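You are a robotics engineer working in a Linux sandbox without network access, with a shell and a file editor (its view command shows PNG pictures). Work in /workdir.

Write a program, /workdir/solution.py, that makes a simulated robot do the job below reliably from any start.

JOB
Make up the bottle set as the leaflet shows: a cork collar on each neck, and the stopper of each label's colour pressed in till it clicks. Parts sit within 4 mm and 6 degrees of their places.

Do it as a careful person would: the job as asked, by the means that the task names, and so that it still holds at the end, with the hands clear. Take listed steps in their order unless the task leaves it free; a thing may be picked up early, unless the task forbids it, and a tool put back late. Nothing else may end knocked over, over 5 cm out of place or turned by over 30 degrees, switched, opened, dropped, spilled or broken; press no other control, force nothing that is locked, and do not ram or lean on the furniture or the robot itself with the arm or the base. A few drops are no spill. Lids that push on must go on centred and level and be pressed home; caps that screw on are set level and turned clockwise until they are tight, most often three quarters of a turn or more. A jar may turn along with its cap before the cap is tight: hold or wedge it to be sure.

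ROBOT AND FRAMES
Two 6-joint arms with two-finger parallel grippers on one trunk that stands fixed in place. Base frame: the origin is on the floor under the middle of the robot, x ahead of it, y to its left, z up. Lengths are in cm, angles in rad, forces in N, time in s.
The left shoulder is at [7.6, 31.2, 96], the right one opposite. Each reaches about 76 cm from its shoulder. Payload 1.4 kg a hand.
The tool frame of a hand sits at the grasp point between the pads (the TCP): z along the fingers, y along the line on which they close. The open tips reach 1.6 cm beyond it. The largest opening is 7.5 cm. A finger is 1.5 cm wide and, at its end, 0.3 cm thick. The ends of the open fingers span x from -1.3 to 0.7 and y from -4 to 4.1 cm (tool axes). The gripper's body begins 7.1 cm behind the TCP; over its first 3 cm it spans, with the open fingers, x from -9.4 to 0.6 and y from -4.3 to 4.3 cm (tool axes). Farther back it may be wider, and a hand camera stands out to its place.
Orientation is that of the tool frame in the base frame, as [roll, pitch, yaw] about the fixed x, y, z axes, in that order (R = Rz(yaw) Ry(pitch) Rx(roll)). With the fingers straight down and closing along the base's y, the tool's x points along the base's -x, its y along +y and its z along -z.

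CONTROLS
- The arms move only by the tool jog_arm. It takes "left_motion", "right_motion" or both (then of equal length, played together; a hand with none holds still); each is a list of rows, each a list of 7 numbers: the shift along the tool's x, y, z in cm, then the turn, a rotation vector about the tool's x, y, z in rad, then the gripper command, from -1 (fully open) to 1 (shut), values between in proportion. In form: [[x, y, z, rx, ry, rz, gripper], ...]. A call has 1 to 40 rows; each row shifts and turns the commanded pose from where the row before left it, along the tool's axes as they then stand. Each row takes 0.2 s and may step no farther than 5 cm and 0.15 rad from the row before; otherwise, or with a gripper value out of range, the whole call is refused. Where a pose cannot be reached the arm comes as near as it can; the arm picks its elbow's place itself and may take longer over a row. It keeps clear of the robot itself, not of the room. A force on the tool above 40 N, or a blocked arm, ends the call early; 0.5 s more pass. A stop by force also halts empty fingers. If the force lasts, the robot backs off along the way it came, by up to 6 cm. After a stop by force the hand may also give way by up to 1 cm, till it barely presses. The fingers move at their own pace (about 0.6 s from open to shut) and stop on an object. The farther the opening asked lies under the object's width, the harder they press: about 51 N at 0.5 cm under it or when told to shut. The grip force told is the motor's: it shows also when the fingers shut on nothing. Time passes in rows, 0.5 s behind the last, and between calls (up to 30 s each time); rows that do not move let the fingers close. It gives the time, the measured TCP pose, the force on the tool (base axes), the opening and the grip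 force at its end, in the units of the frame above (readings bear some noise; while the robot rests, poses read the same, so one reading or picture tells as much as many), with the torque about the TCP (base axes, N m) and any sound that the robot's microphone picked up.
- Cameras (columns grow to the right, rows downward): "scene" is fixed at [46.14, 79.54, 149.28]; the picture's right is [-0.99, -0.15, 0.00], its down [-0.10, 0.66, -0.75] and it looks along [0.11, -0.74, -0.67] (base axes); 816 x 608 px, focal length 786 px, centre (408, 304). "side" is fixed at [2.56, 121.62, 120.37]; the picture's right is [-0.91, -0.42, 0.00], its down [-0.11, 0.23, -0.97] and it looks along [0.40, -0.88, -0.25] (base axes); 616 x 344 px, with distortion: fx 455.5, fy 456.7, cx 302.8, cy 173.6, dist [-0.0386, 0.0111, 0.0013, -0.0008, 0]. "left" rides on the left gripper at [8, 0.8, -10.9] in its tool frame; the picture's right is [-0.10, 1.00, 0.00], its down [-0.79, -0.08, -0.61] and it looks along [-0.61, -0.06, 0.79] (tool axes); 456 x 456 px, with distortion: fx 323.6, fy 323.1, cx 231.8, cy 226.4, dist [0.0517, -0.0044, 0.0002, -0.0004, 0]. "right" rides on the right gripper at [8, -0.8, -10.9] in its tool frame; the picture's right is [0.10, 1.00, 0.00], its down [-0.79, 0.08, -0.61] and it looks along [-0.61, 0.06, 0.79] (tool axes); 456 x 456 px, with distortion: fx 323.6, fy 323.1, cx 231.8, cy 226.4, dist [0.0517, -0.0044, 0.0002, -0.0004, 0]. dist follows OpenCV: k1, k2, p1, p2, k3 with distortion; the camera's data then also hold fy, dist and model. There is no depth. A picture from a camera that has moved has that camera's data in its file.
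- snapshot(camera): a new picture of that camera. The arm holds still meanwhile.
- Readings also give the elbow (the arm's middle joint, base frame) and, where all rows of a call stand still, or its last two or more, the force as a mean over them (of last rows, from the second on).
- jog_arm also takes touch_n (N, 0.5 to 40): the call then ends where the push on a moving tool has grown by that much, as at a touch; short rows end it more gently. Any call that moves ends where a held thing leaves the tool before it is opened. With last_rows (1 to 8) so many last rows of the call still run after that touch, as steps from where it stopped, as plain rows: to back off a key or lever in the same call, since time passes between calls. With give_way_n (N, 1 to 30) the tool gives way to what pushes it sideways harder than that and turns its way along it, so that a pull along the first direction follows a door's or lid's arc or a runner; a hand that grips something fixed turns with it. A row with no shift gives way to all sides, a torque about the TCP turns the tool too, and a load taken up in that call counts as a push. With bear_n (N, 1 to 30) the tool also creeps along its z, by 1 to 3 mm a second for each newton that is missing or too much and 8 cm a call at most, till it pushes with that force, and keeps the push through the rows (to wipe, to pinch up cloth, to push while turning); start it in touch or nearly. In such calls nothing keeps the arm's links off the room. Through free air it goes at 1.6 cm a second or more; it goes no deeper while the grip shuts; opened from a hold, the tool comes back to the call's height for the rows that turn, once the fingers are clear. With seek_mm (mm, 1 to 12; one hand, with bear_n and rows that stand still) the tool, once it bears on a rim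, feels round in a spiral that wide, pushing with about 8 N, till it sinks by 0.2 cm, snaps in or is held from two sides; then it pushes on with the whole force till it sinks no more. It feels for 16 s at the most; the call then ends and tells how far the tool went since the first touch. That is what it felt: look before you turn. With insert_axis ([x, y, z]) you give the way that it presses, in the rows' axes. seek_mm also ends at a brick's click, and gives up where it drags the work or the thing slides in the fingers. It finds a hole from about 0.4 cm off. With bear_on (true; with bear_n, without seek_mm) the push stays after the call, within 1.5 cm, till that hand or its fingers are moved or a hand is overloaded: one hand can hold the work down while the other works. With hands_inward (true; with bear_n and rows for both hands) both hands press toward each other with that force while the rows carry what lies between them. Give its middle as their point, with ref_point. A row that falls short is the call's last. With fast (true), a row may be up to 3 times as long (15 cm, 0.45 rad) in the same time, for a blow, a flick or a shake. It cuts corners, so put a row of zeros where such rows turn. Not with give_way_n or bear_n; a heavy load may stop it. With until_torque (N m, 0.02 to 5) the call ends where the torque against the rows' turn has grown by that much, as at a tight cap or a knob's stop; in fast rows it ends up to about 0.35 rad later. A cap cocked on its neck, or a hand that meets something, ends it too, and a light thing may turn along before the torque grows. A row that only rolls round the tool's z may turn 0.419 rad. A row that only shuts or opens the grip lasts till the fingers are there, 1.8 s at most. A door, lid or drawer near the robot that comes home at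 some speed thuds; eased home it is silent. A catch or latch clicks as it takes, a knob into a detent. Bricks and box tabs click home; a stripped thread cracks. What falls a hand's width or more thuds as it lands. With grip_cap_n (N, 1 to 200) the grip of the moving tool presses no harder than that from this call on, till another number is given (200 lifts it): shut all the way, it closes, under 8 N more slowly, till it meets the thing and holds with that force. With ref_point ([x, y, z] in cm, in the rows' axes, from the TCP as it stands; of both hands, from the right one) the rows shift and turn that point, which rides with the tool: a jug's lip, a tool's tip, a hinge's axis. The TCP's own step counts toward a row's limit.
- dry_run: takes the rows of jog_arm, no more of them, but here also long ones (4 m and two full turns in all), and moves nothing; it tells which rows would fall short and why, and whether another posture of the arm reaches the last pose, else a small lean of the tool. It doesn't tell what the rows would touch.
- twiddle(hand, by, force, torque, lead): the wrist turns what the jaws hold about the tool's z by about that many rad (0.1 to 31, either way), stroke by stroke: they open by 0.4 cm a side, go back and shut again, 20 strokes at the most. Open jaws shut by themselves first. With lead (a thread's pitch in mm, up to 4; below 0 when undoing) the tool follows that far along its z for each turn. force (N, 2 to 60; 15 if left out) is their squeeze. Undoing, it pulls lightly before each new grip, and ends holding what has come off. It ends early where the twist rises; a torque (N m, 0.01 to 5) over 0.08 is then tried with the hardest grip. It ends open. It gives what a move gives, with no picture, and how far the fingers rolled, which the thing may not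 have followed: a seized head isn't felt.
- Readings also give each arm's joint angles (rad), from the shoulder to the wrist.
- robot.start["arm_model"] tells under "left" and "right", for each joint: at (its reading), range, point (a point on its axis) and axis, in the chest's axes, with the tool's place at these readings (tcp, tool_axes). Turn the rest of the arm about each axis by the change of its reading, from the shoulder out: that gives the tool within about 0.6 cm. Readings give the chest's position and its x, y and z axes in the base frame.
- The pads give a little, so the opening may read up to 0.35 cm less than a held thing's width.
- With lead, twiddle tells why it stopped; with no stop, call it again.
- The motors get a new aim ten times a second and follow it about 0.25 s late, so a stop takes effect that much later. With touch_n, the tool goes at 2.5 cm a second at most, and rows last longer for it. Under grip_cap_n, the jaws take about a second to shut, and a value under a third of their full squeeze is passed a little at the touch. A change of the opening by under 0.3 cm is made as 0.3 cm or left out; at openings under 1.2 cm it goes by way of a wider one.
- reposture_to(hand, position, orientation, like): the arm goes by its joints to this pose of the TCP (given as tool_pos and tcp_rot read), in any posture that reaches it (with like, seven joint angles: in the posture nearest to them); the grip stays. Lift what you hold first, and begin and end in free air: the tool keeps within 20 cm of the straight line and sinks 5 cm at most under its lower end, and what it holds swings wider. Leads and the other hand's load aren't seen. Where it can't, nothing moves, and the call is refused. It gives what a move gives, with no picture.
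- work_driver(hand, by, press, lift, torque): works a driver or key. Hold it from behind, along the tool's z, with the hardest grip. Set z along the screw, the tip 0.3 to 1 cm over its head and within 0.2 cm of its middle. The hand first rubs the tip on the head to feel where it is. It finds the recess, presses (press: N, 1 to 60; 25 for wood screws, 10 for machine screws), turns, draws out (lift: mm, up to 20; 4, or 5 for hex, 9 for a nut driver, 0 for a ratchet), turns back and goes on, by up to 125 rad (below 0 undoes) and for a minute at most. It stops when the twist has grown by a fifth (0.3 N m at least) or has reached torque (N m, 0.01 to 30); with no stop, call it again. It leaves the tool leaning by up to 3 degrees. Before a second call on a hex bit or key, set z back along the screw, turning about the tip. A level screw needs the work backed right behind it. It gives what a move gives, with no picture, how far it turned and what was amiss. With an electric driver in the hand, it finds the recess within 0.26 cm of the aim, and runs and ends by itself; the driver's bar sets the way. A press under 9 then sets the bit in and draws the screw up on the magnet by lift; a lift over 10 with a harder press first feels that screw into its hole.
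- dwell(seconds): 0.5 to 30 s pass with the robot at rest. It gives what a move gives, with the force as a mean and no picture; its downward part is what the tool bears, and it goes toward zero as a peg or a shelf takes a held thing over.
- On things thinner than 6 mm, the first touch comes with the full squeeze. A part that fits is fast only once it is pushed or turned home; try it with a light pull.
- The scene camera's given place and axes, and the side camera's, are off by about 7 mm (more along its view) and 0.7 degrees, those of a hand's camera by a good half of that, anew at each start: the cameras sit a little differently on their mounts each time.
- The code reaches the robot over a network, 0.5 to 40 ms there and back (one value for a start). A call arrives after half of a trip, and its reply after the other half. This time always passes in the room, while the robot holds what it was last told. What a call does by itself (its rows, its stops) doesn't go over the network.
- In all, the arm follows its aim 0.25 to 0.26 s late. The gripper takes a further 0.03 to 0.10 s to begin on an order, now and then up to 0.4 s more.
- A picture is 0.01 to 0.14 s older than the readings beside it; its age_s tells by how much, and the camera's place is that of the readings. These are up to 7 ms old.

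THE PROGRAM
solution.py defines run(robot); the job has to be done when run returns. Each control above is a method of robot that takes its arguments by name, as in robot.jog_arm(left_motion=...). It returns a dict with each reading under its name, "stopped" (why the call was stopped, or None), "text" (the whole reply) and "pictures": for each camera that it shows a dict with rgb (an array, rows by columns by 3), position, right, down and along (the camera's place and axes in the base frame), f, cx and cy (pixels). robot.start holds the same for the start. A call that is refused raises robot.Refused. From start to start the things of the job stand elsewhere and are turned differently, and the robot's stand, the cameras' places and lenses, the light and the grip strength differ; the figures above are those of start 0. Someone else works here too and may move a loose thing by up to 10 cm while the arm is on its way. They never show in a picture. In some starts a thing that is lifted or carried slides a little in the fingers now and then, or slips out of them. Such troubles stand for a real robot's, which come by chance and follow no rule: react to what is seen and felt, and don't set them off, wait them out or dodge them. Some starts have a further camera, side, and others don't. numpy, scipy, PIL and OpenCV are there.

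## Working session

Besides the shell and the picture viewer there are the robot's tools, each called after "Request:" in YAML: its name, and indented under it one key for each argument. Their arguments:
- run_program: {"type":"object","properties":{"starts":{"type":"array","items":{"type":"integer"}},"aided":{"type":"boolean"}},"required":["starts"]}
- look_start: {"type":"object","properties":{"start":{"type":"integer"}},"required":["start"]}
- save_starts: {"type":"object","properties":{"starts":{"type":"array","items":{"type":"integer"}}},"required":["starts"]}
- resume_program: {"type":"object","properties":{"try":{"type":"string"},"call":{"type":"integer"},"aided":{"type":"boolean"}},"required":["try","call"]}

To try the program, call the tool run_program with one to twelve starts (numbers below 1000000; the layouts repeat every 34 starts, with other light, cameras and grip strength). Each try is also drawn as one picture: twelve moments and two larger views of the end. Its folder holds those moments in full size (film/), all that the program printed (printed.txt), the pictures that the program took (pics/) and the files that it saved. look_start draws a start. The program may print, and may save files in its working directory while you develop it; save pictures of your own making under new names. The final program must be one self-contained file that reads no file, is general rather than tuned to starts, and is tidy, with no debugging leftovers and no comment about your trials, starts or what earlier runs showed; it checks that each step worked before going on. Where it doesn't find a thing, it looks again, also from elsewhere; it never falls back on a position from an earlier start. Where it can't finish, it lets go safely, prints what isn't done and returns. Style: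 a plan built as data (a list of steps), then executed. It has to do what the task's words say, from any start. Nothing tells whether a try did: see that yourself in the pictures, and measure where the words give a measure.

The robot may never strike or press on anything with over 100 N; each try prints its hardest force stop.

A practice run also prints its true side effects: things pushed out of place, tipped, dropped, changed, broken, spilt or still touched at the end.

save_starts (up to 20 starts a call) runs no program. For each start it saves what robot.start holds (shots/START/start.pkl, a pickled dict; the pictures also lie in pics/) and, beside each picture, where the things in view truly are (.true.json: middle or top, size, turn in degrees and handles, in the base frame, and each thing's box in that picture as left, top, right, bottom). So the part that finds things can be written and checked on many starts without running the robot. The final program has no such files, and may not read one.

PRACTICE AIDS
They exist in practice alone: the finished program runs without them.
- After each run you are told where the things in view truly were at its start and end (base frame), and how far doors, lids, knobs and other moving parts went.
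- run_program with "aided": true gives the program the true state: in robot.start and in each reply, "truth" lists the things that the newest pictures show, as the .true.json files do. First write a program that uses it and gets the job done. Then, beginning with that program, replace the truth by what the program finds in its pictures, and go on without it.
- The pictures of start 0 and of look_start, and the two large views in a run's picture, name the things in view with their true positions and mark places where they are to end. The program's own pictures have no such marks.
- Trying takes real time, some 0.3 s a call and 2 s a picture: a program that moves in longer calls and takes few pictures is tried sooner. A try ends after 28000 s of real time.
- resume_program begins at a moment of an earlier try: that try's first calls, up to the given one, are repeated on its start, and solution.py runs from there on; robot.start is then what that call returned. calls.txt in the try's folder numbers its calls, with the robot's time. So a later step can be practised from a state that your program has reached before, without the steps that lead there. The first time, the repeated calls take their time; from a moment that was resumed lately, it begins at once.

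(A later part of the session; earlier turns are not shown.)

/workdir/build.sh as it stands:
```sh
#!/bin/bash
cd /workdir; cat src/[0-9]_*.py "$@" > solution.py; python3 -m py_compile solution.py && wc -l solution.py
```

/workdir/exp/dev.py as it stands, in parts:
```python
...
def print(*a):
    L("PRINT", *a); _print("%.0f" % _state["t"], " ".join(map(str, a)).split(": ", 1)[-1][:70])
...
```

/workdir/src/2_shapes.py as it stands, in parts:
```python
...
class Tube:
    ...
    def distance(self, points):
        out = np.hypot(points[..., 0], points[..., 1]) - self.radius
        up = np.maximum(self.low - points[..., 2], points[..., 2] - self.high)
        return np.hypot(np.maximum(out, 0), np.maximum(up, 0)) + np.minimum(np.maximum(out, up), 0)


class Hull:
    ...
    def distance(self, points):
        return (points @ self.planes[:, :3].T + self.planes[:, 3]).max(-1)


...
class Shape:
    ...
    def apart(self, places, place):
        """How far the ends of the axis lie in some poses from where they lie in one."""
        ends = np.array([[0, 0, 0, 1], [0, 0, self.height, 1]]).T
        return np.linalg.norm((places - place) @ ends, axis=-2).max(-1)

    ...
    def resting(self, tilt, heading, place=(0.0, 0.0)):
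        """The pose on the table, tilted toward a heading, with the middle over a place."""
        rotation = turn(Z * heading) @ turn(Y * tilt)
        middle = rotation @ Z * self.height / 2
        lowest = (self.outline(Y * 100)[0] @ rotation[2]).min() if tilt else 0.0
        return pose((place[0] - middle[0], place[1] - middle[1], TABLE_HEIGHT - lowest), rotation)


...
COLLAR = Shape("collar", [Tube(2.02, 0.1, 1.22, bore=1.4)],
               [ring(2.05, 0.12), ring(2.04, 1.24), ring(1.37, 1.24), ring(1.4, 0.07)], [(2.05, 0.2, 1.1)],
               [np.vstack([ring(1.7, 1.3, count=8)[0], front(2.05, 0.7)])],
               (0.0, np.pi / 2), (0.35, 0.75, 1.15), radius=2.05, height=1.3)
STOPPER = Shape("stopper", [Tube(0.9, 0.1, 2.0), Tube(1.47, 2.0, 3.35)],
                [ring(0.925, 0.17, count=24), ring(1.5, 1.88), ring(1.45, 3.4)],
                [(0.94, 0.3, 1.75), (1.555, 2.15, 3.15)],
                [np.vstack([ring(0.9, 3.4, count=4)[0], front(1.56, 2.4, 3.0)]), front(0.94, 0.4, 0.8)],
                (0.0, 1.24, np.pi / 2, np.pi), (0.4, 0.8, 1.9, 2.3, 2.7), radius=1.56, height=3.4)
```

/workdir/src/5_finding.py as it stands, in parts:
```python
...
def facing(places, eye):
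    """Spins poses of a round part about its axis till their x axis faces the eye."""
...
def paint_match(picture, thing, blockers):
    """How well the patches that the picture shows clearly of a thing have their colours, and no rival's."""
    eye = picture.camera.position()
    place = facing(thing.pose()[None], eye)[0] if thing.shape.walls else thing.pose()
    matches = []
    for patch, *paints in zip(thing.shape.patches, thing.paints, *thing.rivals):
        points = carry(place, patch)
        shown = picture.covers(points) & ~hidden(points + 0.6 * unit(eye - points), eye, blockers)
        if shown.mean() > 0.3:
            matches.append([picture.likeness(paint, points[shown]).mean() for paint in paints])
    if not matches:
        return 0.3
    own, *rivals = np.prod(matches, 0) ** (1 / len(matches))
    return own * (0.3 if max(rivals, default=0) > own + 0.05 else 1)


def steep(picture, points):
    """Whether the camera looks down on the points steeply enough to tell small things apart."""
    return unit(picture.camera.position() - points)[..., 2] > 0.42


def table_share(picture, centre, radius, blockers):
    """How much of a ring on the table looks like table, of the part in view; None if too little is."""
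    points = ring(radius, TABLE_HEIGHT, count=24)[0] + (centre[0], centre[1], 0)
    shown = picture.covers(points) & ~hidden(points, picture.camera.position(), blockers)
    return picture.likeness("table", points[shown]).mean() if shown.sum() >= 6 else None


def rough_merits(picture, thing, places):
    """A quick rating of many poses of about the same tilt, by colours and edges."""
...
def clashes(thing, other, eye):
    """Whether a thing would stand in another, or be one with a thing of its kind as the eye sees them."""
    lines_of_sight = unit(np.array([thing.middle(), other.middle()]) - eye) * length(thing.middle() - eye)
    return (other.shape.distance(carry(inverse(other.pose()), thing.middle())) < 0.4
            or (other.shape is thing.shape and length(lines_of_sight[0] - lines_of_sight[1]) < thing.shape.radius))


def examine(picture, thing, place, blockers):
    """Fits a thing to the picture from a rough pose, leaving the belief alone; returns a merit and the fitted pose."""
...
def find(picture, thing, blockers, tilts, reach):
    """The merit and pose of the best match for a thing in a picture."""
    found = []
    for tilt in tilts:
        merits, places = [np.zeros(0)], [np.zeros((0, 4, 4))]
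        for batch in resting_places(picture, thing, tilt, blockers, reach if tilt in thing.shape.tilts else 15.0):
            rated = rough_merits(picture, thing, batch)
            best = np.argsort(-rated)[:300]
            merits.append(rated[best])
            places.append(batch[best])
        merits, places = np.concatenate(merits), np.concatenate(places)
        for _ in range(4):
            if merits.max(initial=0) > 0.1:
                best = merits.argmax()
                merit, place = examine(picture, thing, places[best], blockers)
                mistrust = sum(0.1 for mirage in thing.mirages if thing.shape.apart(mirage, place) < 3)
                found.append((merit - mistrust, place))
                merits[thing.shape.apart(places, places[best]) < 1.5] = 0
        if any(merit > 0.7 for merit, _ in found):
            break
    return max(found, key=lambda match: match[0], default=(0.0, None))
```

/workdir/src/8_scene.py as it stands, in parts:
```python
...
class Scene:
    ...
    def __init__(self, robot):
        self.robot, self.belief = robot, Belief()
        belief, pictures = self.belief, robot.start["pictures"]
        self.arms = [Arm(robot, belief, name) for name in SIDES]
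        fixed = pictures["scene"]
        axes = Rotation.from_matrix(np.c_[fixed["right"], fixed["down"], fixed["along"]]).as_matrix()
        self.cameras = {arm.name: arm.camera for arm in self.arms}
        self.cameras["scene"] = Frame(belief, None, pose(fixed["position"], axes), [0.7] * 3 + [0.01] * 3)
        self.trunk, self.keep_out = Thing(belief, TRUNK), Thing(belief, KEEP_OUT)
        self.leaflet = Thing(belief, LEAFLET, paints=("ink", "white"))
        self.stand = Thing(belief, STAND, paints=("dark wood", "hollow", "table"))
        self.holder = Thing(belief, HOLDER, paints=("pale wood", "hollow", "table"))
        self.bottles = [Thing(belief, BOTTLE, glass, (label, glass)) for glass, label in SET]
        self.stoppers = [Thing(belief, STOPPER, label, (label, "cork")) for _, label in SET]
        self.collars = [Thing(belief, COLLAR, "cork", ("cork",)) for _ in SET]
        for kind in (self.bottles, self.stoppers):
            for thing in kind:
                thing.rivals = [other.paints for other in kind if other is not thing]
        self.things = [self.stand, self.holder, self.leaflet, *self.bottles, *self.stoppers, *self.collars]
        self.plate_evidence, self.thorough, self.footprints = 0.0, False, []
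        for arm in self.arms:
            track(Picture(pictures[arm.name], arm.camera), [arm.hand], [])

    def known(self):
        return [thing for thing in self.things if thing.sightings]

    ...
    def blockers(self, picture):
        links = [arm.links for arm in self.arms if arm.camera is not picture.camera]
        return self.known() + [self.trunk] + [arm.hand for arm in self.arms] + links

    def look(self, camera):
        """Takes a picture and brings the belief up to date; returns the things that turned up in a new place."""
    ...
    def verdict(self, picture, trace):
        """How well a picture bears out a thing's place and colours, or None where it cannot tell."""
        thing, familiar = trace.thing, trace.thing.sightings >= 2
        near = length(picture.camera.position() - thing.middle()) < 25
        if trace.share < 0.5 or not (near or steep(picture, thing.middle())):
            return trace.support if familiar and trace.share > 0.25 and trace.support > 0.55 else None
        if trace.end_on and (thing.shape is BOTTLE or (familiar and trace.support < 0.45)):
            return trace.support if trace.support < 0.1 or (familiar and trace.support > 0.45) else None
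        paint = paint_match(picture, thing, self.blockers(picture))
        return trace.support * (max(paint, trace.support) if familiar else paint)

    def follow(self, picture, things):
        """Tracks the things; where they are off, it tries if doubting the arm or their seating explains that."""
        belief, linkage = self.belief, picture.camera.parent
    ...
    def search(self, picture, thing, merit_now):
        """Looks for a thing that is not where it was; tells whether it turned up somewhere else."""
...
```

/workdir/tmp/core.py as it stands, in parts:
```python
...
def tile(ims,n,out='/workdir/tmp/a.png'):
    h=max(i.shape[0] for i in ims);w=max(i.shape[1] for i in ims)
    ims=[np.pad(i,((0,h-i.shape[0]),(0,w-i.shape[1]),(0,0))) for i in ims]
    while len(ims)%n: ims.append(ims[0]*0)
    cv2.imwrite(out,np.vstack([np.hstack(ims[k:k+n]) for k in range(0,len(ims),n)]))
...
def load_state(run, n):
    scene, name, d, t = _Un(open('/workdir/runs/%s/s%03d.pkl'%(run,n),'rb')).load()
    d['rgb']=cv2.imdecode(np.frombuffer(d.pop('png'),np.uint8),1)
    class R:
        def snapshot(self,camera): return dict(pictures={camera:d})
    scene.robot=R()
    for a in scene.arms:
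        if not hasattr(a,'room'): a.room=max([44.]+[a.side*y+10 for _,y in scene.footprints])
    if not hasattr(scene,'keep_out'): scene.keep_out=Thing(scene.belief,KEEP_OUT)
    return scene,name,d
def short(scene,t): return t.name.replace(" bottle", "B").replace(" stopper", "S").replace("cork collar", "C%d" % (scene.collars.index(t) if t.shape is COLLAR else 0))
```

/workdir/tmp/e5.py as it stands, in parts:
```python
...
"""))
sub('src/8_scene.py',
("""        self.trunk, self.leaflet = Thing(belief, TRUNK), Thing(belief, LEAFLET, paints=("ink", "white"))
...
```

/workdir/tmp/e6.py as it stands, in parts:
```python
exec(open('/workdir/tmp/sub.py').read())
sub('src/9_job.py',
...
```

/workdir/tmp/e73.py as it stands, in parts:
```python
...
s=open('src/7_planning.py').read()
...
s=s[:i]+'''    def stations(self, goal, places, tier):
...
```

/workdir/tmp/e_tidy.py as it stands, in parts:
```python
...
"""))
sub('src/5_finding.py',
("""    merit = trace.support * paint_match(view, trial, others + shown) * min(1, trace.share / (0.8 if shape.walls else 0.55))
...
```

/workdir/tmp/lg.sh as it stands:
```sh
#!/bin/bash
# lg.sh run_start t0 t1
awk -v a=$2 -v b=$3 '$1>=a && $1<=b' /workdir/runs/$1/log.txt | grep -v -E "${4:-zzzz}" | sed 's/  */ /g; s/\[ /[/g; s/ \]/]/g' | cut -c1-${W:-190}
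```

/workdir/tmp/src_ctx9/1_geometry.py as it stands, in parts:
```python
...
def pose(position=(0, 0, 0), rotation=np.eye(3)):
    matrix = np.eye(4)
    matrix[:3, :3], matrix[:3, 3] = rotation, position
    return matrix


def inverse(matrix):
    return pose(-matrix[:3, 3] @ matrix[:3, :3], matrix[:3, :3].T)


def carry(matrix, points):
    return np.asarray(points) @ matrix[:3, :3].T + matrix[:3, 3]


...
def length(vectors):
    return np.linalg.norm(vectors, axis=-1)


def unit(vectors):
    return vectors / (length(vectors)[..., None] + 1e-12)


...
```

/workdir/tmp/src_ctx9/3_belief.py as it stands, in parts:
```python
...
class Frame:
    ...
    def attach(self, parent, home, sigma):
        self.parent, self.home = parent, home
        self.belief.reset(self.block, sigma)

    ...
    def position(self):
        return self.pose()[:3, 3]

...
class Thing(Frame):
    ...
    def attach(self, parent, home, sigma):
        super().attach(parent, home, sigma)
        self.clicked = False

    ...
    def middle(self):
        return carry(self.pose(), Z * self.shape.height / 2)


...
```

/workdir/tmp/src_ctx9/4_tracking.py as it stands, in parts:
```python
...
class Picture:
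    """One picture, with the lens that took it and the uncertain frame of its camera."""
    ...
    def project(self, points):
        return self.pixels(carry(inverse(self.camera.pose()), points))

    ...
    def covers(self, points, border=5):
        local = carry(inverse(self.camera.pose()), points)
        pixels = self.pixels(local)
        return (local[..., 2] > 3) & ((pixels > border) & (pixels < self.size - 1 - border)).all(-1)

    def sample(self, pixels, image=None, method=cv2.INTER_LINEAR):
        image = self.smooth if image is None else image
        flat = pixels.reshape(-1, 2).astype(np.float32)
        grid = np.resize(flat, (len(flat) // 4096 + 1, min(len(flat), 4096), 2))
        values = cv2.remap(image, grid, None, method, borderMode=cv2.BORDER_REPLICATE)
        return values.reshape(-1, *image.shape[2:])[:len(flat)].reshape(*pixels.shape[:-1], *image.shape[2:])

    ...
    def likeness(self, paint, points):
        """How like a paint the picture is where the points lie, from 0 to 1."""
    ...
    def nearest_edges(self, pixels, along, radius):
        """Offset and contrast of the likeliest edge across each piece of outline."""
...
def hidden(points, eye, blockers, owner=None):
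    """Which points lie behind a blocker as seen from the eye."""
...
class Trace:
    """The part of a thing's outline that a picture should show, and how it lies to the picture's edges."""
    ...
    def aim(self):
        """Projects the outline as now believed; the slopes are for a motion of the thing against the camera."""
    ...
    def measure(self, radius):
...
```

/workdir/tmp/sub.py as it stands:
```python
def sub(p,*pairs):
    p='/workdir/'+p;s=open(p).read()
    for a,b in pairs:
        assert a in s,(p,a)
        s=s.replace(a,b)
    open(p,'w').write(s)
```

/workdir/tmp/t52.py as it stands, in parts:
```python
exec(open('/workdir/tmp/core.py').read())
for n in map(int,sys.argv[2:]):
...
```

```bash
cd /workdir && export OMP_NUM_THREADS=1 OPENBLAS_NUM_THREADS=1; cat > tmp/t53.py <<'EOF'
# crops round a world point: t53.py run x y z n..
exec(open('/workdir/tmp/core.py').read())
run=sys.argv[1]; p=np.array(list(map(float,sys.argv[2:5]))); ims=[]
for n in map(int,sys.argv[5:]):
    scene,name,d=load_state(run,n); pic=Picture(d,scene.cameras[name])
    if not pic.covers(p[None]).all(): continue
    u=pic.project(p[None])[0]; r=max(20,pic.focal[0]*6/length(pic.camera.position()-p))
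    im=cv2.warpAffine(pic.rgb,np.array([[120/r,0,120-u[0]*120/r],[0,120/r,120-u[1]*120/r]]),(240,240),flags=cv2.INTER_CUBIC)[...,::-1].copy()
    cv2.putText(im,'%d %s %.0fcm'%(n,name,length(pic.camera.position()-p)),(3,14),0,.5,(255,0,255),1); ims.append(im)
tile(ims,6)
EOF
python3 tmp/t53.py 032_start67 43.5 14 75.7 77 78 79 80 81 82 83 84 85 86 87 88 89 90 91 92 93 94 95 96 102 104 105 107
```

```text
(no output)
```

View /workdir/tmp/a.png

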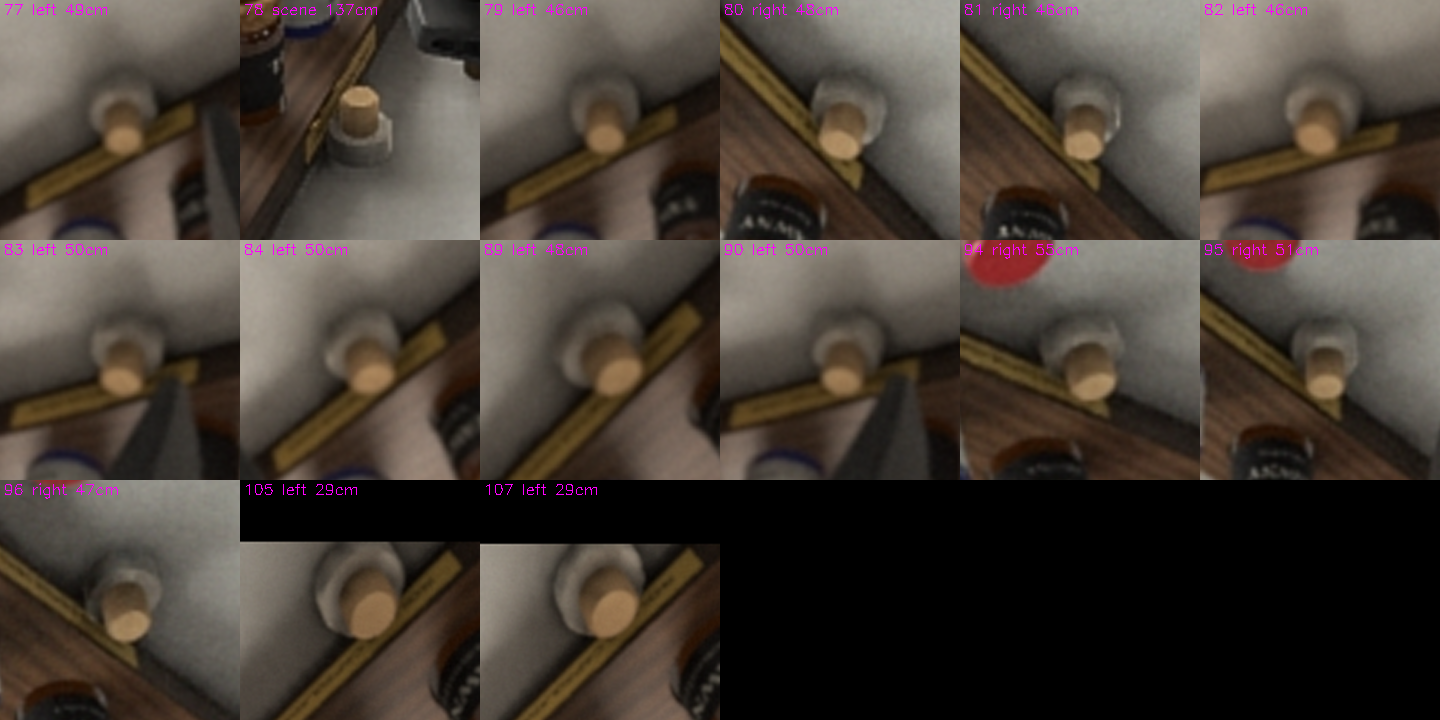

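```bash
cd /workdir && export OMP_NUM_THREADS=1 OPENBLAS_NUM_THREADS=1; cat > tmp/t54.py <<'EOF'
# merit parts at a true pose: t54.py run short x y tilt heading n..
exec(open('/workdir/tmp/core.py').read())
run,sh=sys.argv[1:3]; x,y,tilt,head=map(float,sys.argv[3:7])
for n in map(int,sys.argv[7:]):
    scene,name,d=load_state(run,n); pic=Picture(d,scene.cameras[name])
    th=next(t for t in scene.things if short(scene,t)==sh)
    loads=[a.load for a in scene.arms]
    scene.follow(pic,[t for t in scene.known() if t not in (scene.leaflet,th,*loads)])
    bl=[o for o in scene.blockers(pic) if o is not th]
    pl=th.shape.resting(np.radians(tilt),np.radians(head),(x,y))
    if not pic.covers(pl[None,:3,3]).all(): continue
    grid=np.tile(pl,(25,1,1)); grid[:,:2,3]+=np.array(list(itertools.product(np.arange(-2,3)*.3,repeat=2)))
    rm=rough_merits(pic,th,grid)
    m,p=examine(pic,th,grid[rm.argmax()],bl)
    th.attach(None,p,np.zeros(6)); tr=Trace(pic,th,bl+[th]); 
    if len(tr.points)<5: continue
    tr.measure(2)
    f=facing(p[None],pic.camera.position())[0]; out=[]
    for patch,paint in zip(th.shape.patches,th.paints):
        pts=carry(f,patch); s=pic.covers(pts)&~hidden(pts+.6*unit(pic.camera.position()-pts),pic.camera.position(),bl+[th])
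        if s.any(): out.append('%s %.2f %s sh%.1f'%(paint,pic.likeness(paint,pts[s]).mean(),np.round(np.median(pic.sample(pic.project(pts[s]),pic.tints),0),2),s.mean()))
    ts=table_share(pic,th.middle(),th.shape.radius+1.5,bl+[th])
    print(n,name,'rough %.2f merit %.2f sup %.2f share %.2f paint %.2f table %s'%(rm.max(),m,tr.support,tr.share,paint_match(pic,th,bl+[th]),ts and round(float(ts),2)),th.middle()[:2].round(1),' | '.join(out))
EOF
python3 tmp/t54.py 032_start67 whiteS 43.5 14 180 0 77 78 79 80 81 82 83 84 89 90 94 95 96; echo; python3 tmp/t54.py 032_start64 whiteS 20.4 -21.9 0 0 1 6 7 9 10 11 12 20 21 22 26 27 30 31 35;  python3 tmp/t53.py 032_start64 20.4 -21.9 75.7 1 2 4 5 6 7 9 10 11 12 17 18 19 20 21 22 26 27 30 31
```

```text
77 left rough 0.50 merit 0.07 sup 0.30 share 1.00 paint 0.25 table 0.94 [43.1 14.4] white 0.67 [ 0.04 -0.06 -0.88] sh0.6 | cork 1.00 [ 0.19 -0.26 -0.91] sh1.0
78 scene rough 0.36 merit 0.11 sup 0.67 share 1.00 paint 0.17 table 0.97 [43.4 14.2] white 0.33 [ 0.04 -0.06 -1.11] sh0.6 | cork 1.00 [ 0.2  -0.28 -0.88] sh1.0
79 left rough 0.47 merit 0.39 sup 0.42 share 1.00 paint 0.91 table 0.94 [43.5 14.2] white 0.83 [ 0.04 -0.05 -0.81] sh0.6 | cork 1.00 [ 0.21 -0.28 -0.83] sh1.0
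80 right rough 0.46 merit 0.36 sup 0.39 share 0.98 paint 0.92 table 0.92 [43.7 14.4] white 0.84 [ 0.05 -0.07 -0.74] sh0.6 | cork 1.00 [ 0.21 -0.28 -0.67] sh1.0
81 right rough 0.52 merit 0.43 sup 0.47 share 1.00 paint 0.91 table 0.96 [43.4 14.2] white 0.83 [ 0.05 -0.05 -0.81] sh0.6 | cork 1.00 [ 0.21 -0.26 -0.86] sh1.0
82 left rough 0.49 merit 0.38 sup 0.39 share 1.00 paint 0.97 table 0.96 [43.5 14.1] white 0.94 [ 0.05 -0.06 -0.71] sh0.6 | cork 1.00 [ 0.21 -0.29 -0.77] sh1.0
83 left rough 0.50 merit 0.09 sup 0.34 share 0.90 paint 0.26 table 0.96 [43.5 14.2] white 0.75 [ 0.05 -0.06 -0.83] sh0.6 | cork 1.00 [ 0.21 -0.28 -0.83] sh1.0
84 left rough 0.48 merit 0.10 sup 0.39 share 1.00 paint 0.25 table 0.94 [43.5 14.2] white 0.69 [ 0.05 -0.06 -0.85] sh0.6 | cork 1.00 [ 0.2  -0.27 -0.78] sh1.0
89 left rough 0.44 merit 0.09 sup 0.38 share 1.00 paint 0.23 table 0.92 [43.  14.4] white 0.59 [ 0.04 -0.05 -0.9 ] sh0.6 | cork 1.00 [ 0.19 -0.28 -0.99] sh1.0
90 left rough 0.51 merit 0.45 sup 0.50 share 0.98 paint 0.90 table 0.95 [43.5 14.2] white 0.81 [ 0.05 -0.07 -0.8 ] sh0.6 | cork 1.00 [ 0.21 -0.29 -0.86] sh1.0
94 right rough 0.34 merit 0.05 sup 0.30 share 0.98 paint 0.18 table 0.89 [43.6 14.6] white 0.35 [ 0.05 -0.07 -1.02] sh0.6 | cork 1.00 [ 0.22 -0.29 -0.88] sh1.0
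95 right rough 0.44 merit 0.14 sup 0.60 share 1.00 paint 0.23 table 0.96 [43.4 14.2] white 0.57 [ 0.04 -0.06 -0.93] sh0.6 | cork 1.00 [ 0.21 -0.27 -0.84] sh1.0
96 right rough 0.37 merit 0.10 sup 0.52 share 1.00 paint 0.18 table 0.95 [43.4 14.2] white 0.38 [ 0.05 -0.06 -0.96] sh0.6 | cork 1.00 [ 0.21 -0.27 -0.94] sh1.0

1 scene rough 0.26 merit 0.32 sup 0.34 share 0.96 paint 0.94 table 1.0 [ 21.5 -21.5] white 0.88 [ 0.   -0.01  0.05] sh1.0 | cork 0.99 [ 0.21 -0.27 -0.79] sh1.0
6 left rough 0.48 merit 0.34 sup 0.46 share 0.59 paint 0.92 table None [ 20.4 -21.9] white 0.97 [-0.03 -0.02 -0.04] sh0.8 | cork 0.88 [ 0.13 -0.21 -1.04] sh0.5
7 scene rough 0.36 merit 0.04 sup 0.11 share 0.57 paint 0.96 table 1.0 [ 20.4 -21.9] white 0.93 [-0.   -0.    0.05] sh0.7 | cork 1.00 [ 0.21 -0.27 -0.3 ] sh0.3
9 left rough 0.46 merit 0.48 sup 0.51 share 0.88 paint 0.94 table None [ 20.5 -21.9] white 0.90 [ 0.07 -0.08 -0.22] sh1.0 | cork 0.99 [ 0.19 -0.22 -1.18] sh1.0
10 left rough 0.39 merit 0.17 sup 0.36 share 0.46 paint 0.78 table None [ 20.3 -21.7] white 0.78 [-0.07  0.07  0.22] sh0.5
12 scene rough 0.37 merit 0.08 sup 0.11 share 0.57 paint 0.97 table 1.0 [ 20.4 -21.9] white 0.94 [ 0.   -0.    0.05] sh0.7 | cork 1.00 [ 0.22 -0.28 -0.32] sh0.3
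20 left rough 0.42 merit 0.38 sup 0.42 share 1.00 paint 0.92 table 0.99 [ 20.5 -21.9] white 0.90 [ 0.05 -0.04 -0.04] sh1.0 | cork 0.93 [ 0.17 -0.18 -1.  ] sh0.5
21 left rough 0.46 merit 0.41 sup 0.45 share 1.00 paint 0.91 table 1.0 [ 20.5 -21.9] white 0.88 [ 0.07 -0.07 -0.21] sh1.0 | cork 0.93 [ 0.16 -0.18 -1.17] sh0.7
22 left rough 0.46 merit 0.31 sup 0.46 share 0.60 paint 0.89 table None [ 20.4 -21.9] white 0.90 [-0.01  0.02 -0.07] sh0.8 | cork 0.87 [ 0.15 -0.21 -1.07] sh0.5
26 left rough 0.37 merit 0.16 sup 0.30 share 0.47 paint 0.75 table None [ 20.4 -21.8] white 0.75 [-0.06  0.1   0.18] sh0.5 | cork 0.74 [ 0.11 -0.15 -0.77] sh0.3
27 left rough 0.44 merit 0.30 sup 0.42 share 0.60 paint 0.91 table None [ 20.4 -21.9] white 0.89 [ 0.03  0.01 -0.09] sh0.8 | cork 0.95 [ 0.18 -0.22 -1.  ] sh0.5
30 left rough 0.48 merit 0.54 sup 0.59 share 0.93 paint 0.91 table None [ 20.5 -21.9] white 0.92 [ 0.01 -0.04 -0.25] sh1.0 | cork 0.91 [ 0.14 -0.2  -1.36] sh1.0
31 left rough 0.39 merit 0.18 sup 0.33 share 0.48 paint 0.77 table None [ 20.4 -21.9] white 0.80 [-0.07  0.08  0.23] sh0.5 | cork 0.74 [ 0.11 -0.15 -0.77] sh0.3
35 left rough 0.40 merit 0.30 sup 0.42 share 0.62 paint 0.89 table None [ 20.5 -21.9] white 0.83 [ 0.03  0.03 -0.06] sh0.8 | cork 0.95 [ 0.19 -0.2  -1.11] sh0.7
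```

View /workdir/tmp/a.png

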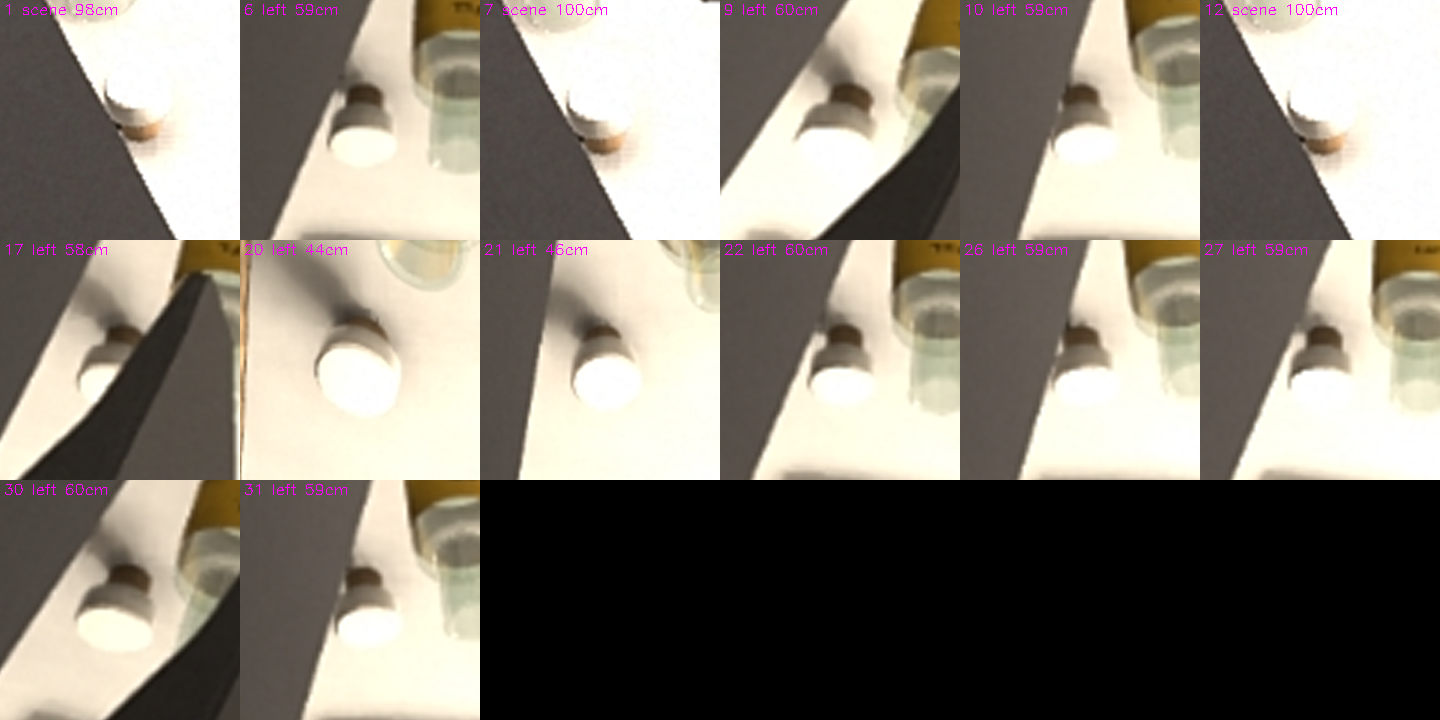

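```bash
cd /workdir && export OMP_NUM_THREADS=1 OPENBLAS_NUM_THREADS=1; cat > tmp/t55.py <<'EOF'
exec(open('/workdir/tmp/core.py').read())
import os,re
rng=np.random.default_rng(0)
def sups(pic,th,bl):
    tr=Trace(pic,th,bl+[th])
    if tr.share<0.5 or len(tr.points)<12: return None
    tr.aim(); off,con=pic.nearest_edges(tr.pixels,tr.along,2)
    return [float((np.clip(con/c,0,1)**2/(1+(off/.9)**4))@tr.weights/(tr.weights.sum()+2)) for c in (.08,.055,.04,.03)]+[float(paint_match(pic,th,bl+[th]))]
rows=[]
for run in sys.argv[2:]:
    log=open('/workdir/runs/%s/log.txt'%run).read().splitlines()
    for sh,words in (('whiteS','press the white'),('clearB','stand the clear')):
        k=next((i for i,l in enumerate(log) if 'VISIT '+words in l and ' take ' in l),None)
        if run=='032_start64': last,xy=31,{'whiteS':(20.5,-21.9),'clearB':(22.0,-11.3)}[sh]
        elif k is None: continue
        else:
            xy=list(map(float,re.search(r' at \[(.*?)\]',log[k]).group(1).split()))[:2]
            last=max(int(l.split()[2]) for l in log[:k] if l.split()[1]=='look')+2
        ns=sorted(set(list(range(2,min(last,10)))+list(range(10,last,3))+[last-1,last]))
        for n in ns:
            scene,name,d=load_state(run,n); pic=Picture(d,scene.cameras[name])
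            th=next(t for t in scene.things if short(scene,t)==sh)
            pl=th.shape.resting(0,0,xy)
            if not pic.covers(pl[None,:3,3]).all() or not steep(pic,pl[:3,3]): continue
            loads=[a.load for a in scene.arms]
            scene.follow(pic,[t for t in scene.known() if t not in (scene.leaflet,th,*loads)])
            bl=[o for o in scene.blockers(pic) if o is not th]
            for kind in ('true','false','false'):
                if kind=='false':
                    a=rng.uniform(0,6.3); pl=th.shape.resting(0,0,np.array(xy)+rng.uniform(4,8)*np.array([np.cos(a),np.sin(a)]))
                m,p=examine(pic,th,pl,bl)
                th.attach(None,p,np.zeros(6)); s=sups(pic,th,bl)
                if s: rows.append((run,n,name,sh,kind,length(pic.camera.position()-p[:3,3]),*s))
pickle.dump(rows,open(sys.argv[1],'wb'))
EOF
(python3 tmp/t55.py tmp/h1.pkl 032_start64 032_start53 032_start54 032_start55 032_start58 032_start59 032_start62 032_start66 032_start67 032_start69 028_start97 028_start96 028_start85 &
python3 tmp/t55.py tmp/h2.pkl 031_start128 031_start40 031_start41 031_start51 031_start52 031_start57 031_start63 031_start65 028_start68 028_start71 028_start74 028_start75 028_start98; wait)
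python3 - <<'EOF'
import pickle,numpy as np
np.set_printoptions(precision=2,suppress=True,linewidth=170)
rows=pickle.load(open('/workdir/tmp/h1.pkl','rb'))+pickle.load(open('/workdir/tmp/h2.pkl','rb'))
for sh in ('whiteS','clearB'):
    T=np.array([r[6:] for r in rows if r[3]==sh and r[4]=='true']);F=np.array([r[6:] for r in rows if r[3]==sh and r[4]=='false'])
    print(sh,len(T),len(F))
    for q in (.03,.1,.25,.5): print('  true',q,np.quantile(T,q,0))
    for q in (.5,.75,.9,.97,1): print('  false',q,np.quantile(F,q,0),np.quantile(F[:,:4]*F[:,4:],q,0))
for r in rows:
    if r[3]=='whiteS' and r[4]=='true' and r[6]<0.33: print(r[:3],np.array(r[5:]))
EOF
```

```text
whiteS 202 346
  true 0.03 [0.46 0.49 0.5  0.51 0.63]
  true 0.1 [0.58 0.6  0.61 0.62 0.81]
  true 0.25 [0.65 0.68 0.69 0.7  0.89]
  true 0.5 [0.73 0.76 0.76 0.77 0.94]
  false 0.5 [0.01 0.01 0.02 0.03 0.04] [0. 0. 0. 0.]
  false 0.75 [0.03 0.05 0.07 0.08 0.11] [0.   0.   0.01 0.01]
  false 0.9 [0.11 0.14 0.17 0.19 1.  ] [0.01 0.02 0.02 0.03]
  false 0.97 [0.28 0.28 0.32 0.34 1.  ] [0.04 0.05 0.07 0.09]
  false 1 [0.47 0.48 0.48 0.49 1.  ] [0.13 0.16 0.2  0.23]
clearB 129 226
  true 0.03 [0.51 0.54 0.57 0.59 0.8 ]
  true 0.1 [0.54 0.6  0.64 0.65 0.96]
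  true 0.25 [0.6  0.65 0.69 0.71 0.99]
  true 0.5 [0.69 0.73 0.75 0.77 1.  ]
  false 0.5 [0.04 0.05 0.06 0.08 0.  ] [0. 0. 0. 0.]
  false 0.75 [0.09 0.11 0.13 0.15 0.  ] [0. 0. 0. 0.]
  false 0.9 [0.24 0.27 0.28 0.3  0.08] [0. 0. 0. 0.]
  false 0.97 [0.33 0.36 0.38 0.39 0.6 ] [0.04 0.07 0.09 0.1 ]
  false 1 [0.44 0.45 0.46 0.48 1.  ] [0.21 0.22 0.23 0.24]
('032_start64', 7, 'scene') [100.82   0.09   0.13   0.15   0.18   0.97]
('032_start64', 28, 'scene') [100.91   0.09   0.13   0.16   0.18   0.97]
('028_start71', 2, 'left') [73.1   0.01  0.02  0.04  0.07  0.  ]
('028_start71', 4, 'right') [62.49  0.    0.    0.    0.01  0.02]
('028_start71', 5, 'right') [63.76  0.01  0.01  0.02  0.03  0.02]
```

```bash
cd /workdir && export OMP_NUM_THREADS=1 OPENBLAS_NUM_THREADS=1; python3 - <<'EOF'
exec(open('/workdir/tmp/sub.py').read())
sub('src/5_finding.py',
('''    """How well the patches that the picture shows clearly of a thing have their colours, and no rival's."""''',
 '''    """How well the patches that the picture shows of a thing have their colours, and not those of a stray rival."""'''),
('''    matches = []
    for patch, *paints in zip(thing.shape.patches, thing.paints, *thing.rivals):''',
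'''    matches, strays = [], [rival.paints for rival in thing.rivals if rival.sightings < 2 or rival.missed]
    for patch, *paints in zip(thing.shape.patches, thing.paints, *strays):'''),
('''    """Whether a thing would stand in another, or be one with a thing of its kind as the eye sees them."""
    lines_of_sight = unit(np.array([thing.middle(), other.middle()]) - eye) * length(thing.middle() - eye)
    return (other.shape.distance(carry(inverse(other.pose()), thing.middle())) < 0.4
            or (other.shape is thing.shape and length(lines_of_sight[0] - lines_of_sight[1]) < thing.shape.radius))
''','''    """Whether a thing would stand in another, or owe its looks to one of its kind or to a collar behind its cork."""
    borrowed = {(thing.shape, thing.shape): thing.middle(), (STOPPER, COLLAR): thing.position()}
    spot = borrowed.get((thing.shape, other.shape))
    if spot is not None and length(np.cross(spot - eye, unit(other.middle() - eye))) < other.shape.radius:
        return True
    return other.shape.distance(carry(inverse(other.pose()), thing.middle())) < 0.4
'''))
sub('src/8_scene.py',
('''                thing.rivals = [other.paints for other in kind if other is not thing]''','''                thing.rivals = [other for other in kind if other is not thing]'''),
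('''        paint = paint_match(picture, thing, self.blockers(picture))
''','''        paint = paint_match(picture, thing, self.blockers(picture))
        burnt_out = (picture.sample(trace.pixels).min(1) > 245).mean() > 0.4
        if burnt_out and paint > 0.8 and trace.support < 0.35:
            return None
'''))
sub('tmp/core.py',
('''    if not hasattr(scene,'keep_out')''','''    for kind in (scene.bottles,scene.stoppers):
        for th in kind: th.rivals=[o for o in kind if o is not th]
    if not hasattr(scene,'keep_out')'''))
EOF
awk 'length>120{print FILENAME": "FNR}' src/*.py
cat > tmp/t56.py <<'EOF'
exec(open('/workdir/tmp/core.py').read())
_f=find
def find(p,t,*a):
    m,pl=_f(p,t,*a)
    if short(scene,t)==sys.argv[2]: print('   find %.2f'%m,None if pl is None else (carry(pl,Z*t.shape.height/2).round(1),round(np.degrees(np.arccos(pl[2,2])))),end='')
    return m,pl
for n in map(int,sys.argv[3:]):
    scene,name,d=load_state(sys.argv[1],n); th=next(t for t in scene.things if short(scene,t)==sys.argv[2])
    print(n,name,'T'*scene.thorough,th.sightings,th.missed,end=''); scene.look(name); print(' ->',th.sightings,th.missed,th.middle().round(1))
EOF
python3 tmp/t56.py 032_start64 whiteS 6 7 9 10 12 17 18 19 20 21 23 26 28 36 44 73 > tmp/o1.txt & python3 tmp/t56.py 032_start67 whiteS 77 78 79 80 81 82 83 84 89 90 93 94 95 96 98; wait; cat tmp/o1.txt
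```

```text
77 left  0 True   find 0.42 (array([43.8, 14. , 76.2]), 166) -> 0 True [34.1 17.6 91.6]
78 scene T 0 True   find 0.49 (array([43.6, 14.3, 76.1]), 122) -> 1 False [43.7 14.3 76.1]
79 left T 1 False   find 0.29 (array([42.8, 26.7, 76.2]), 123) -> 0 True [34.1 17.6 91.6]
80 right T 0 True   find 0.37 (array([42.8, 13.6, 76.5]), 112) -> 1 False [42.7 13.6 76.6]
81 right T 1 False   find 0.37 (array([43. , 13.7, 76.3]), 166) -> 1 False [42.7 13.6 76.6]
82 left T 1 False   find 0.28 (array([43.5, 14.1, 75.7]), 180) -> 0 True [34.1 17.6 91.6]
83 left T 0 True   find 0.32 (array([42.7, 26.8, 76.2]), 130) -> 0 True [34.1 17.6 91.6]
84 left T 0 True   find 0.35 (array([42.6, 26.6, 76.3]), 131) -> 0 True [34.1 17.6 91.6]
89 left T 0 True   find 0.35 (array([43.3, 18.3, 76.3]), 128) -> 0 True [34.1 17.6 91.6]
90 left T 0 True   find 0.35 (array([43.5, 14.2, 75.7]), 180) -> 0 True [34.1 17.6 91.6]
93 right T 0 True   find 0.38 (array([49.6, -7.1, 77.8]), 71) -> 1 False [50.  -7.1 77.8]
94 right T 1 False   find 0.42 (array([51.1, -5.1, 75.4]), 71) -> 1 False [51.  -5.1 75.4]
95 right T 1 False   find 0.36 (array([43.4, 14.2, 75.7]), 180) -> 1 False [43.4 14.2 75.7]
96 right T 0 True   find 0.33 (array([43.2, 14.1, 76.2]), 138) -> 0 True [34.1 17.6 91.6]
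98 left  0 True   find 0.45 (array([24.9, -3.5, 75.6]), 90) -> 1 False [24.9 -3.5 75.6]
6 left  0 False   find 0.33 (array([ 20.4, -21.9,  75.7]), 0) -> 0 False [0.  0.  1.7]
7 scene T 0 False   find 0.11 (array([ 20.1, -37.3,  75.6]), 90) -> 0 False [0.  0.  1.7]
9 left T 0 False   find 0.48 (array([ 20.5, -21.9,  75.7]), 0) -> 1 False [ 20.5 -21.9  75.7]
10 left T 1 False -> 1 False [ 20.5 -21.9  75.7]
12 scene T 1 False -> 1 False [ 20.6 -21.9  75.7]
17 left T 0 True   find 0.13 (array([ 34.2, -36.3,  78.1]), 0) -> 0 True [0.  0.  1.7]
18 right T 1 False   find 0.21 (array([ 44.6, -38. ,  78. ]), 90) -> 0 True [0.  0.  1.7]
19 right T 1 False   find 0.02 (array([ 48.4, -37.2,  75.8]), 23) -> 2 False [ 40.4 -29.7  75.7]
20 left T 1 False   find 0.38 (array([ 20.5, -21.9,  75.7]), 0) -> 1 False [ 20.5 -21.9  75.7]
21 left T 1 False   find 0.41 (array([ 20.5, -21.9,  75.7]), 0) -> 2 False [ 20.5 -21.9  75.7]
23 scene T 3 False -> 3 False [ 20.5 -21.9  75.7]
26 left T 1 False   find 0.33 (array([ 22.5, -34.7,  75.9]), 108) -> 0 True [ 20.5 -21.9  75.7]
28 scene T 1 False   find 0.17 (array([20.4, 43.2, 75.7]), 180) -> 0 True [ 20.5 -21.9  75.7]
36 scene T 1 False -> 1 False [ 20.5 -21.9  75.7]
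44 left T 0 True   find 0.27 (array([ 22.7, -34.7,  75.9]), 110) -> 0 True [ 20.5 -21.9  75.7]
73 scene T 0 True   find 0.20 (array([ 44.7, -37.8,  77.8]), 71) -> 0 True [ 20.5 -21.9  75.7]
```

```bash
cd /workdir && export OMP_NUM_THREADS=1 OPENBLAS_NUM_THREADS=1; python3 - <<'EOF'
exec(open('/workdir/tmp/sub.py').read())
sub('src/5_finding.py',
('''                mistrust = sum(0.1 for mirage in thing.mirages if thing.shape.apart(mirage, place) < 3)
''','''                mistrust = sum(0.1 for mirage in thing.mirages if shape.apart(mirage, place) < shape.radius)
'''),
('''    found = []
    for tilt in tilts:''','''    found, shape = [], thing.shape
    for tilt in tilts:'''),
('''reach if tilt in thing.shape.tilts else 15.0''','''reach if tilt in shape.tilts else 15.0'''),
('''merits[thing.shape.apart(places, places[best]) < 1.5] = 0''','''merits[shape.apart(places, places[best]) < 1.5] = 0'''))
EOF
cat tmp/mkres.sh exp/resume.py; grep -n -B2 -A2 " 534\.\| 533\." runs/032_start67/calls.txt | cut -c1-150 | head -20
```

```text
#!/bin/bash
# mkres.sh run_start look camera : builds solution.py that resumes with the scene as it was before that look
cd /workdir; printf '\n_CAMERA = "%s"\n_SCENE = "%s"\n' $3 $(base64 -w0 runs/$1/s$(printf %03d $2).pkl) > tmp/scene_blob.py; ./build.sh exp/dev.py tmp/scene_blob.py exp/resume.py

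# ---- practice: go on from a recorded scene
class _Un(_pickle.Unpickler):
    def find_class(self, module, name): return globals()[name] if name in globals() and isinstance(globals()[name], type) and not module.startswith(("numpy", "scipy")) else super().find_class(module, name)
    def persistent_load(self, k): return None if k == "None" else globals()[k]
def _resumed(self, robot):
    scene = _Un(_io.BytesIO(__import__("base64").b64decode(_SCENE))).load()[0]
    scene.robot = robot
    if not hasattr(scene, 'keep_out'): scene.keep_out = Thing(scene.belief, KEEP_OUT)
    for arm in scene.arms:
        arm.robot, arm.synced = robot, False
        arm.take(robot.dwell(seconds=0.5))
    self.scene, self.arms, self.belief, self.failed, self.barred = scene, scene.arms, scene.belief, [], []
    _state["job"] = self
Job.__init__, Job.survey = _resumed, lambda self: self.scene.look(_CAMERA)
364-364 531.3 s dry_run
365-365 532.1 s reposture_to
366:366 534.0 s jog_arm
367:367 534.0 s snapshot
368-368 540.0 s reposture_to
369-369 542.9 s jog_arm
```

```bash
cd /workdir && python3 - <<'EOF'
exec(open('/workdir/tmp/sub.py').read())
sub('exp/resume.py',("""    for arm in scene.arms:
""","""    for kind in (scene.bottles, scene.stoppers):
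        for th in kind: th.rivals = [o for o in kind if o is not th]
    for arm in scene.arms:
"""))
EOF
tmp/mkres.sh 032_start67 77 left; ls -la solution.py
```

```text
2221 solution.py
-rw-r--r-- 1 agent agent 979134 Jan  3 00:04 solution.py
```

Request:
resume_program:
  try: "032_start67"
  call: 366
  aided: true

```text
start 67: the program ran to its end; ended at 862 s after 186 calls; force stops 0; side effects: none; picture: runs/033_start67/film.png
truly, at the start (base frame, cm): bottle stand middle [49.2, 12.4, 75.5], turned -85.0 degrees; green trial bottle middle [60.9, 16.4, 79.6], turned 108.0 degrees; cork neck collar middle [47.2, -25.9, 74.6], turned 177.0 degrees; brown trial bottle middle [36.6, 22.6, 79.6], turned 106.0 degrees; cork neck collar middle [31.4, -29.6, 74.6], turned -85.0 degrees; blue trial bottle middle [38.5, 30.4, 79.6], turned -87.0 degrees; cork neck collar middle [36.7, -19.4, 74.6], turned -143.0 degrees; clear trial bottle middle [45.1, 52.5, 79.6], turned 102.0 degrees; cork neck collar middle [27.5, -2.2, 74.6], turned -81.0 degrees; red trial stopper middle [40.4, 5.5, 75.7], turned -160.0 degrees; black trial stopper middle [31.1, 6.1, 75.7], turned 117.0 degrees; white trial stopper middle [37.7, 15.9, 75.7], turned -22.0 degrees; yellow trial stopper middle [61.5, 8.5, 75.7], turned -70.0 degrees; stopper holder middle [45.0, -8.5, 75.2], turned -90.0 degrees
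truly, at the end (base frame, cm): bottle stand middle [49.2, 12.4, 75.5], turned -85.0 degrees; green trial bottle middle [48.2, 23.7, 80.4], turned 123.0 degrees; cork neck collar middle [49.6, 8.6, 83.2], turned -147.0 degrees; brown trial bottle middle [48.8, 16.3, 80.4], turned 122.0 degrees; cork neck collar middle [50.3, 1.1, 83.2], turned -99.0 degrees; blue trial bottle middle [49.5, 8.7, 80.4], turned -72.0 degrees; cork neck collar middle [48.9, 16.3, 83.2], turned -108.0 degrees; clear trial bottle middle [50.3, 1.0, 80.4], turned 35.0 degrees; cork neck collar middle [48.3, 23.7, 83.2], turned -16.0 degrees; red trial stopper middle [48.2, 23.7, 85.8], turned -115.0 degrees; black trial stopper middle [48.8, 16.3, 85.8], turned 153.0 degrees; white trial stopper middle [49.5, 8.7, 85.8], turned -114.0 degrees; yellow trial stopper middle [50.3, 1.0, 85.8], turned -35.0 degrees; stopper holder middle [45.0, -8.5, 75.2], turned -90.0 degrees
576 the white stopper is not to be seen
612 the white stopper is not to be seen
649 the white stopper is not to be seen
end t=862 looks=38 cpu=112
```

```bash
cd /workdir && W=400 tmp/lg.sh 033_start67 515 760 'glide|line_up|miss|sink| hold |lean_to|set_op' | sed -E 's/ (stand|holder|greenB|brownB|blueB|clearB|C[0-3]|redS|blackS|yellowS):[0-9.]+//g' | cut -c1-170
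```

```text
 536.0 look 1 left 
 544.1 look 2 left NEW whiteS[42.75 14.56 76.49]tilt171
 552.1 look 3 left whiteS:0.45 
 552.1 VISIT press the white stopper into the blue bottle left take pitch -120 cost 0.9 drop 0.0 open 5.3 ahead -0.0 lean 4 at [43.05 14.41 78.13] q [0.51 0.57 2.42 -0.61
 572.1 look 4 left 
 575.9 DOUBT 1 [0.47 0.58 2.48 -0.77 1.76 0.07]
 575.9 look 5 left whiteS:0.18! 
 575.9 PRINT press the white stopper into the blue bottle: the white stopper is not to be seen
 586.3 look 6 left whiteS:0.46 
 586.3 VISIT press the white stopper into the blue bottle left take pitch -130 cost 1.5 drop 0.0 open 5.3 ahead -0.3 lean 5 at [43.24 14.24 77.76] q [0.51 0.56 2.29 -0.35
 608.4 look 7 left whiteS:0.55 
 611.6 DOUBT 1 [0.48 0.54 2.32 -0.35 1.81 0.25]
 611.6 look 8 left whiteS:0.22! 
 611.6 PRINT press the white stopper into the blue bottle: the white stopper is not to be seen
 622.8 look 9 left whiteS:0.58 
 640.7 VISIT press the white stopper into the blue bottle right take pitch -130 cost 1.8 drop 0.0 open 5.3 ahead -0.3 lean 5 at [43.38 14.25 77.65] q [0.97 0.96 1.45 0.03
 645.8 look 10 right whiteS:0.52 
 648.8 DOUBT -1 [0.89 0.9 1.57 -0.15 1.63 0.18]
 648.8 look 11 right whiteS:0.41! 
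 648.8 PRINT press the white stopper into the blue bottle: the white stopper is not to be seen
 665.3 look 12 left whiteS:0.38 
 683.9 VISIT press the white stopper into the blue bottle right take pitch -130 cost 2.1 drop 0.0 open 5.3 ahead -0.3 lean 2 at [43.56 14.28 77.5] q [0.99 1.02 1.32 0.19 
 689.3 look 13 right whiteS:0.51 
 692.1 look 14 right whiteS:0.48 
 699.0 look 15 right whiteS:0.48 
 699.0 VISIT press the white stopper into the blue bottle right held pitch -130 cost 0.5 drop 0.0 open 5.3 ahead -0.3 lean -0 at [37. -18.34 76.19] q [0.61 0.79 1.8 0.79 
 708.9 look 16 right whiteS:0.53 
 711.5 look 17 right whiteS:0.58 
 720.4 look 18 right whiteS:0.24 NEW whiteS[37.07 -18.73 75.37]tilt71
 728.0 look 19 right whiteS:0.50 
 728.0 VISIT press the white stopper into the blue bottle right take pitch 35 cost 0.7 drop 0.0 open 5.3 ahead -0.0 lean 0 at [37.1 -17.11 74.82] q [-0.12 0.66 2.21 0.3 0
 735.0 look 20 right whiteS:0.68 
 737.9 look 21 right whiteS:0.60 
 743.5 look 22 right whiteS:0.81 
 743.5 VISIT press the white stopper into the blue bottle right held pitch 34 cost 0.2 drop 0.0 open 5.3 ahead 0.0 lean 0 at [49.43 8.9 84.12] q [0.73 0.87 1.05 0.58 1.53
 750.5 look 23 right whiteS:0.73 
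 752.5 look 24 right whiteS:0.60 
```

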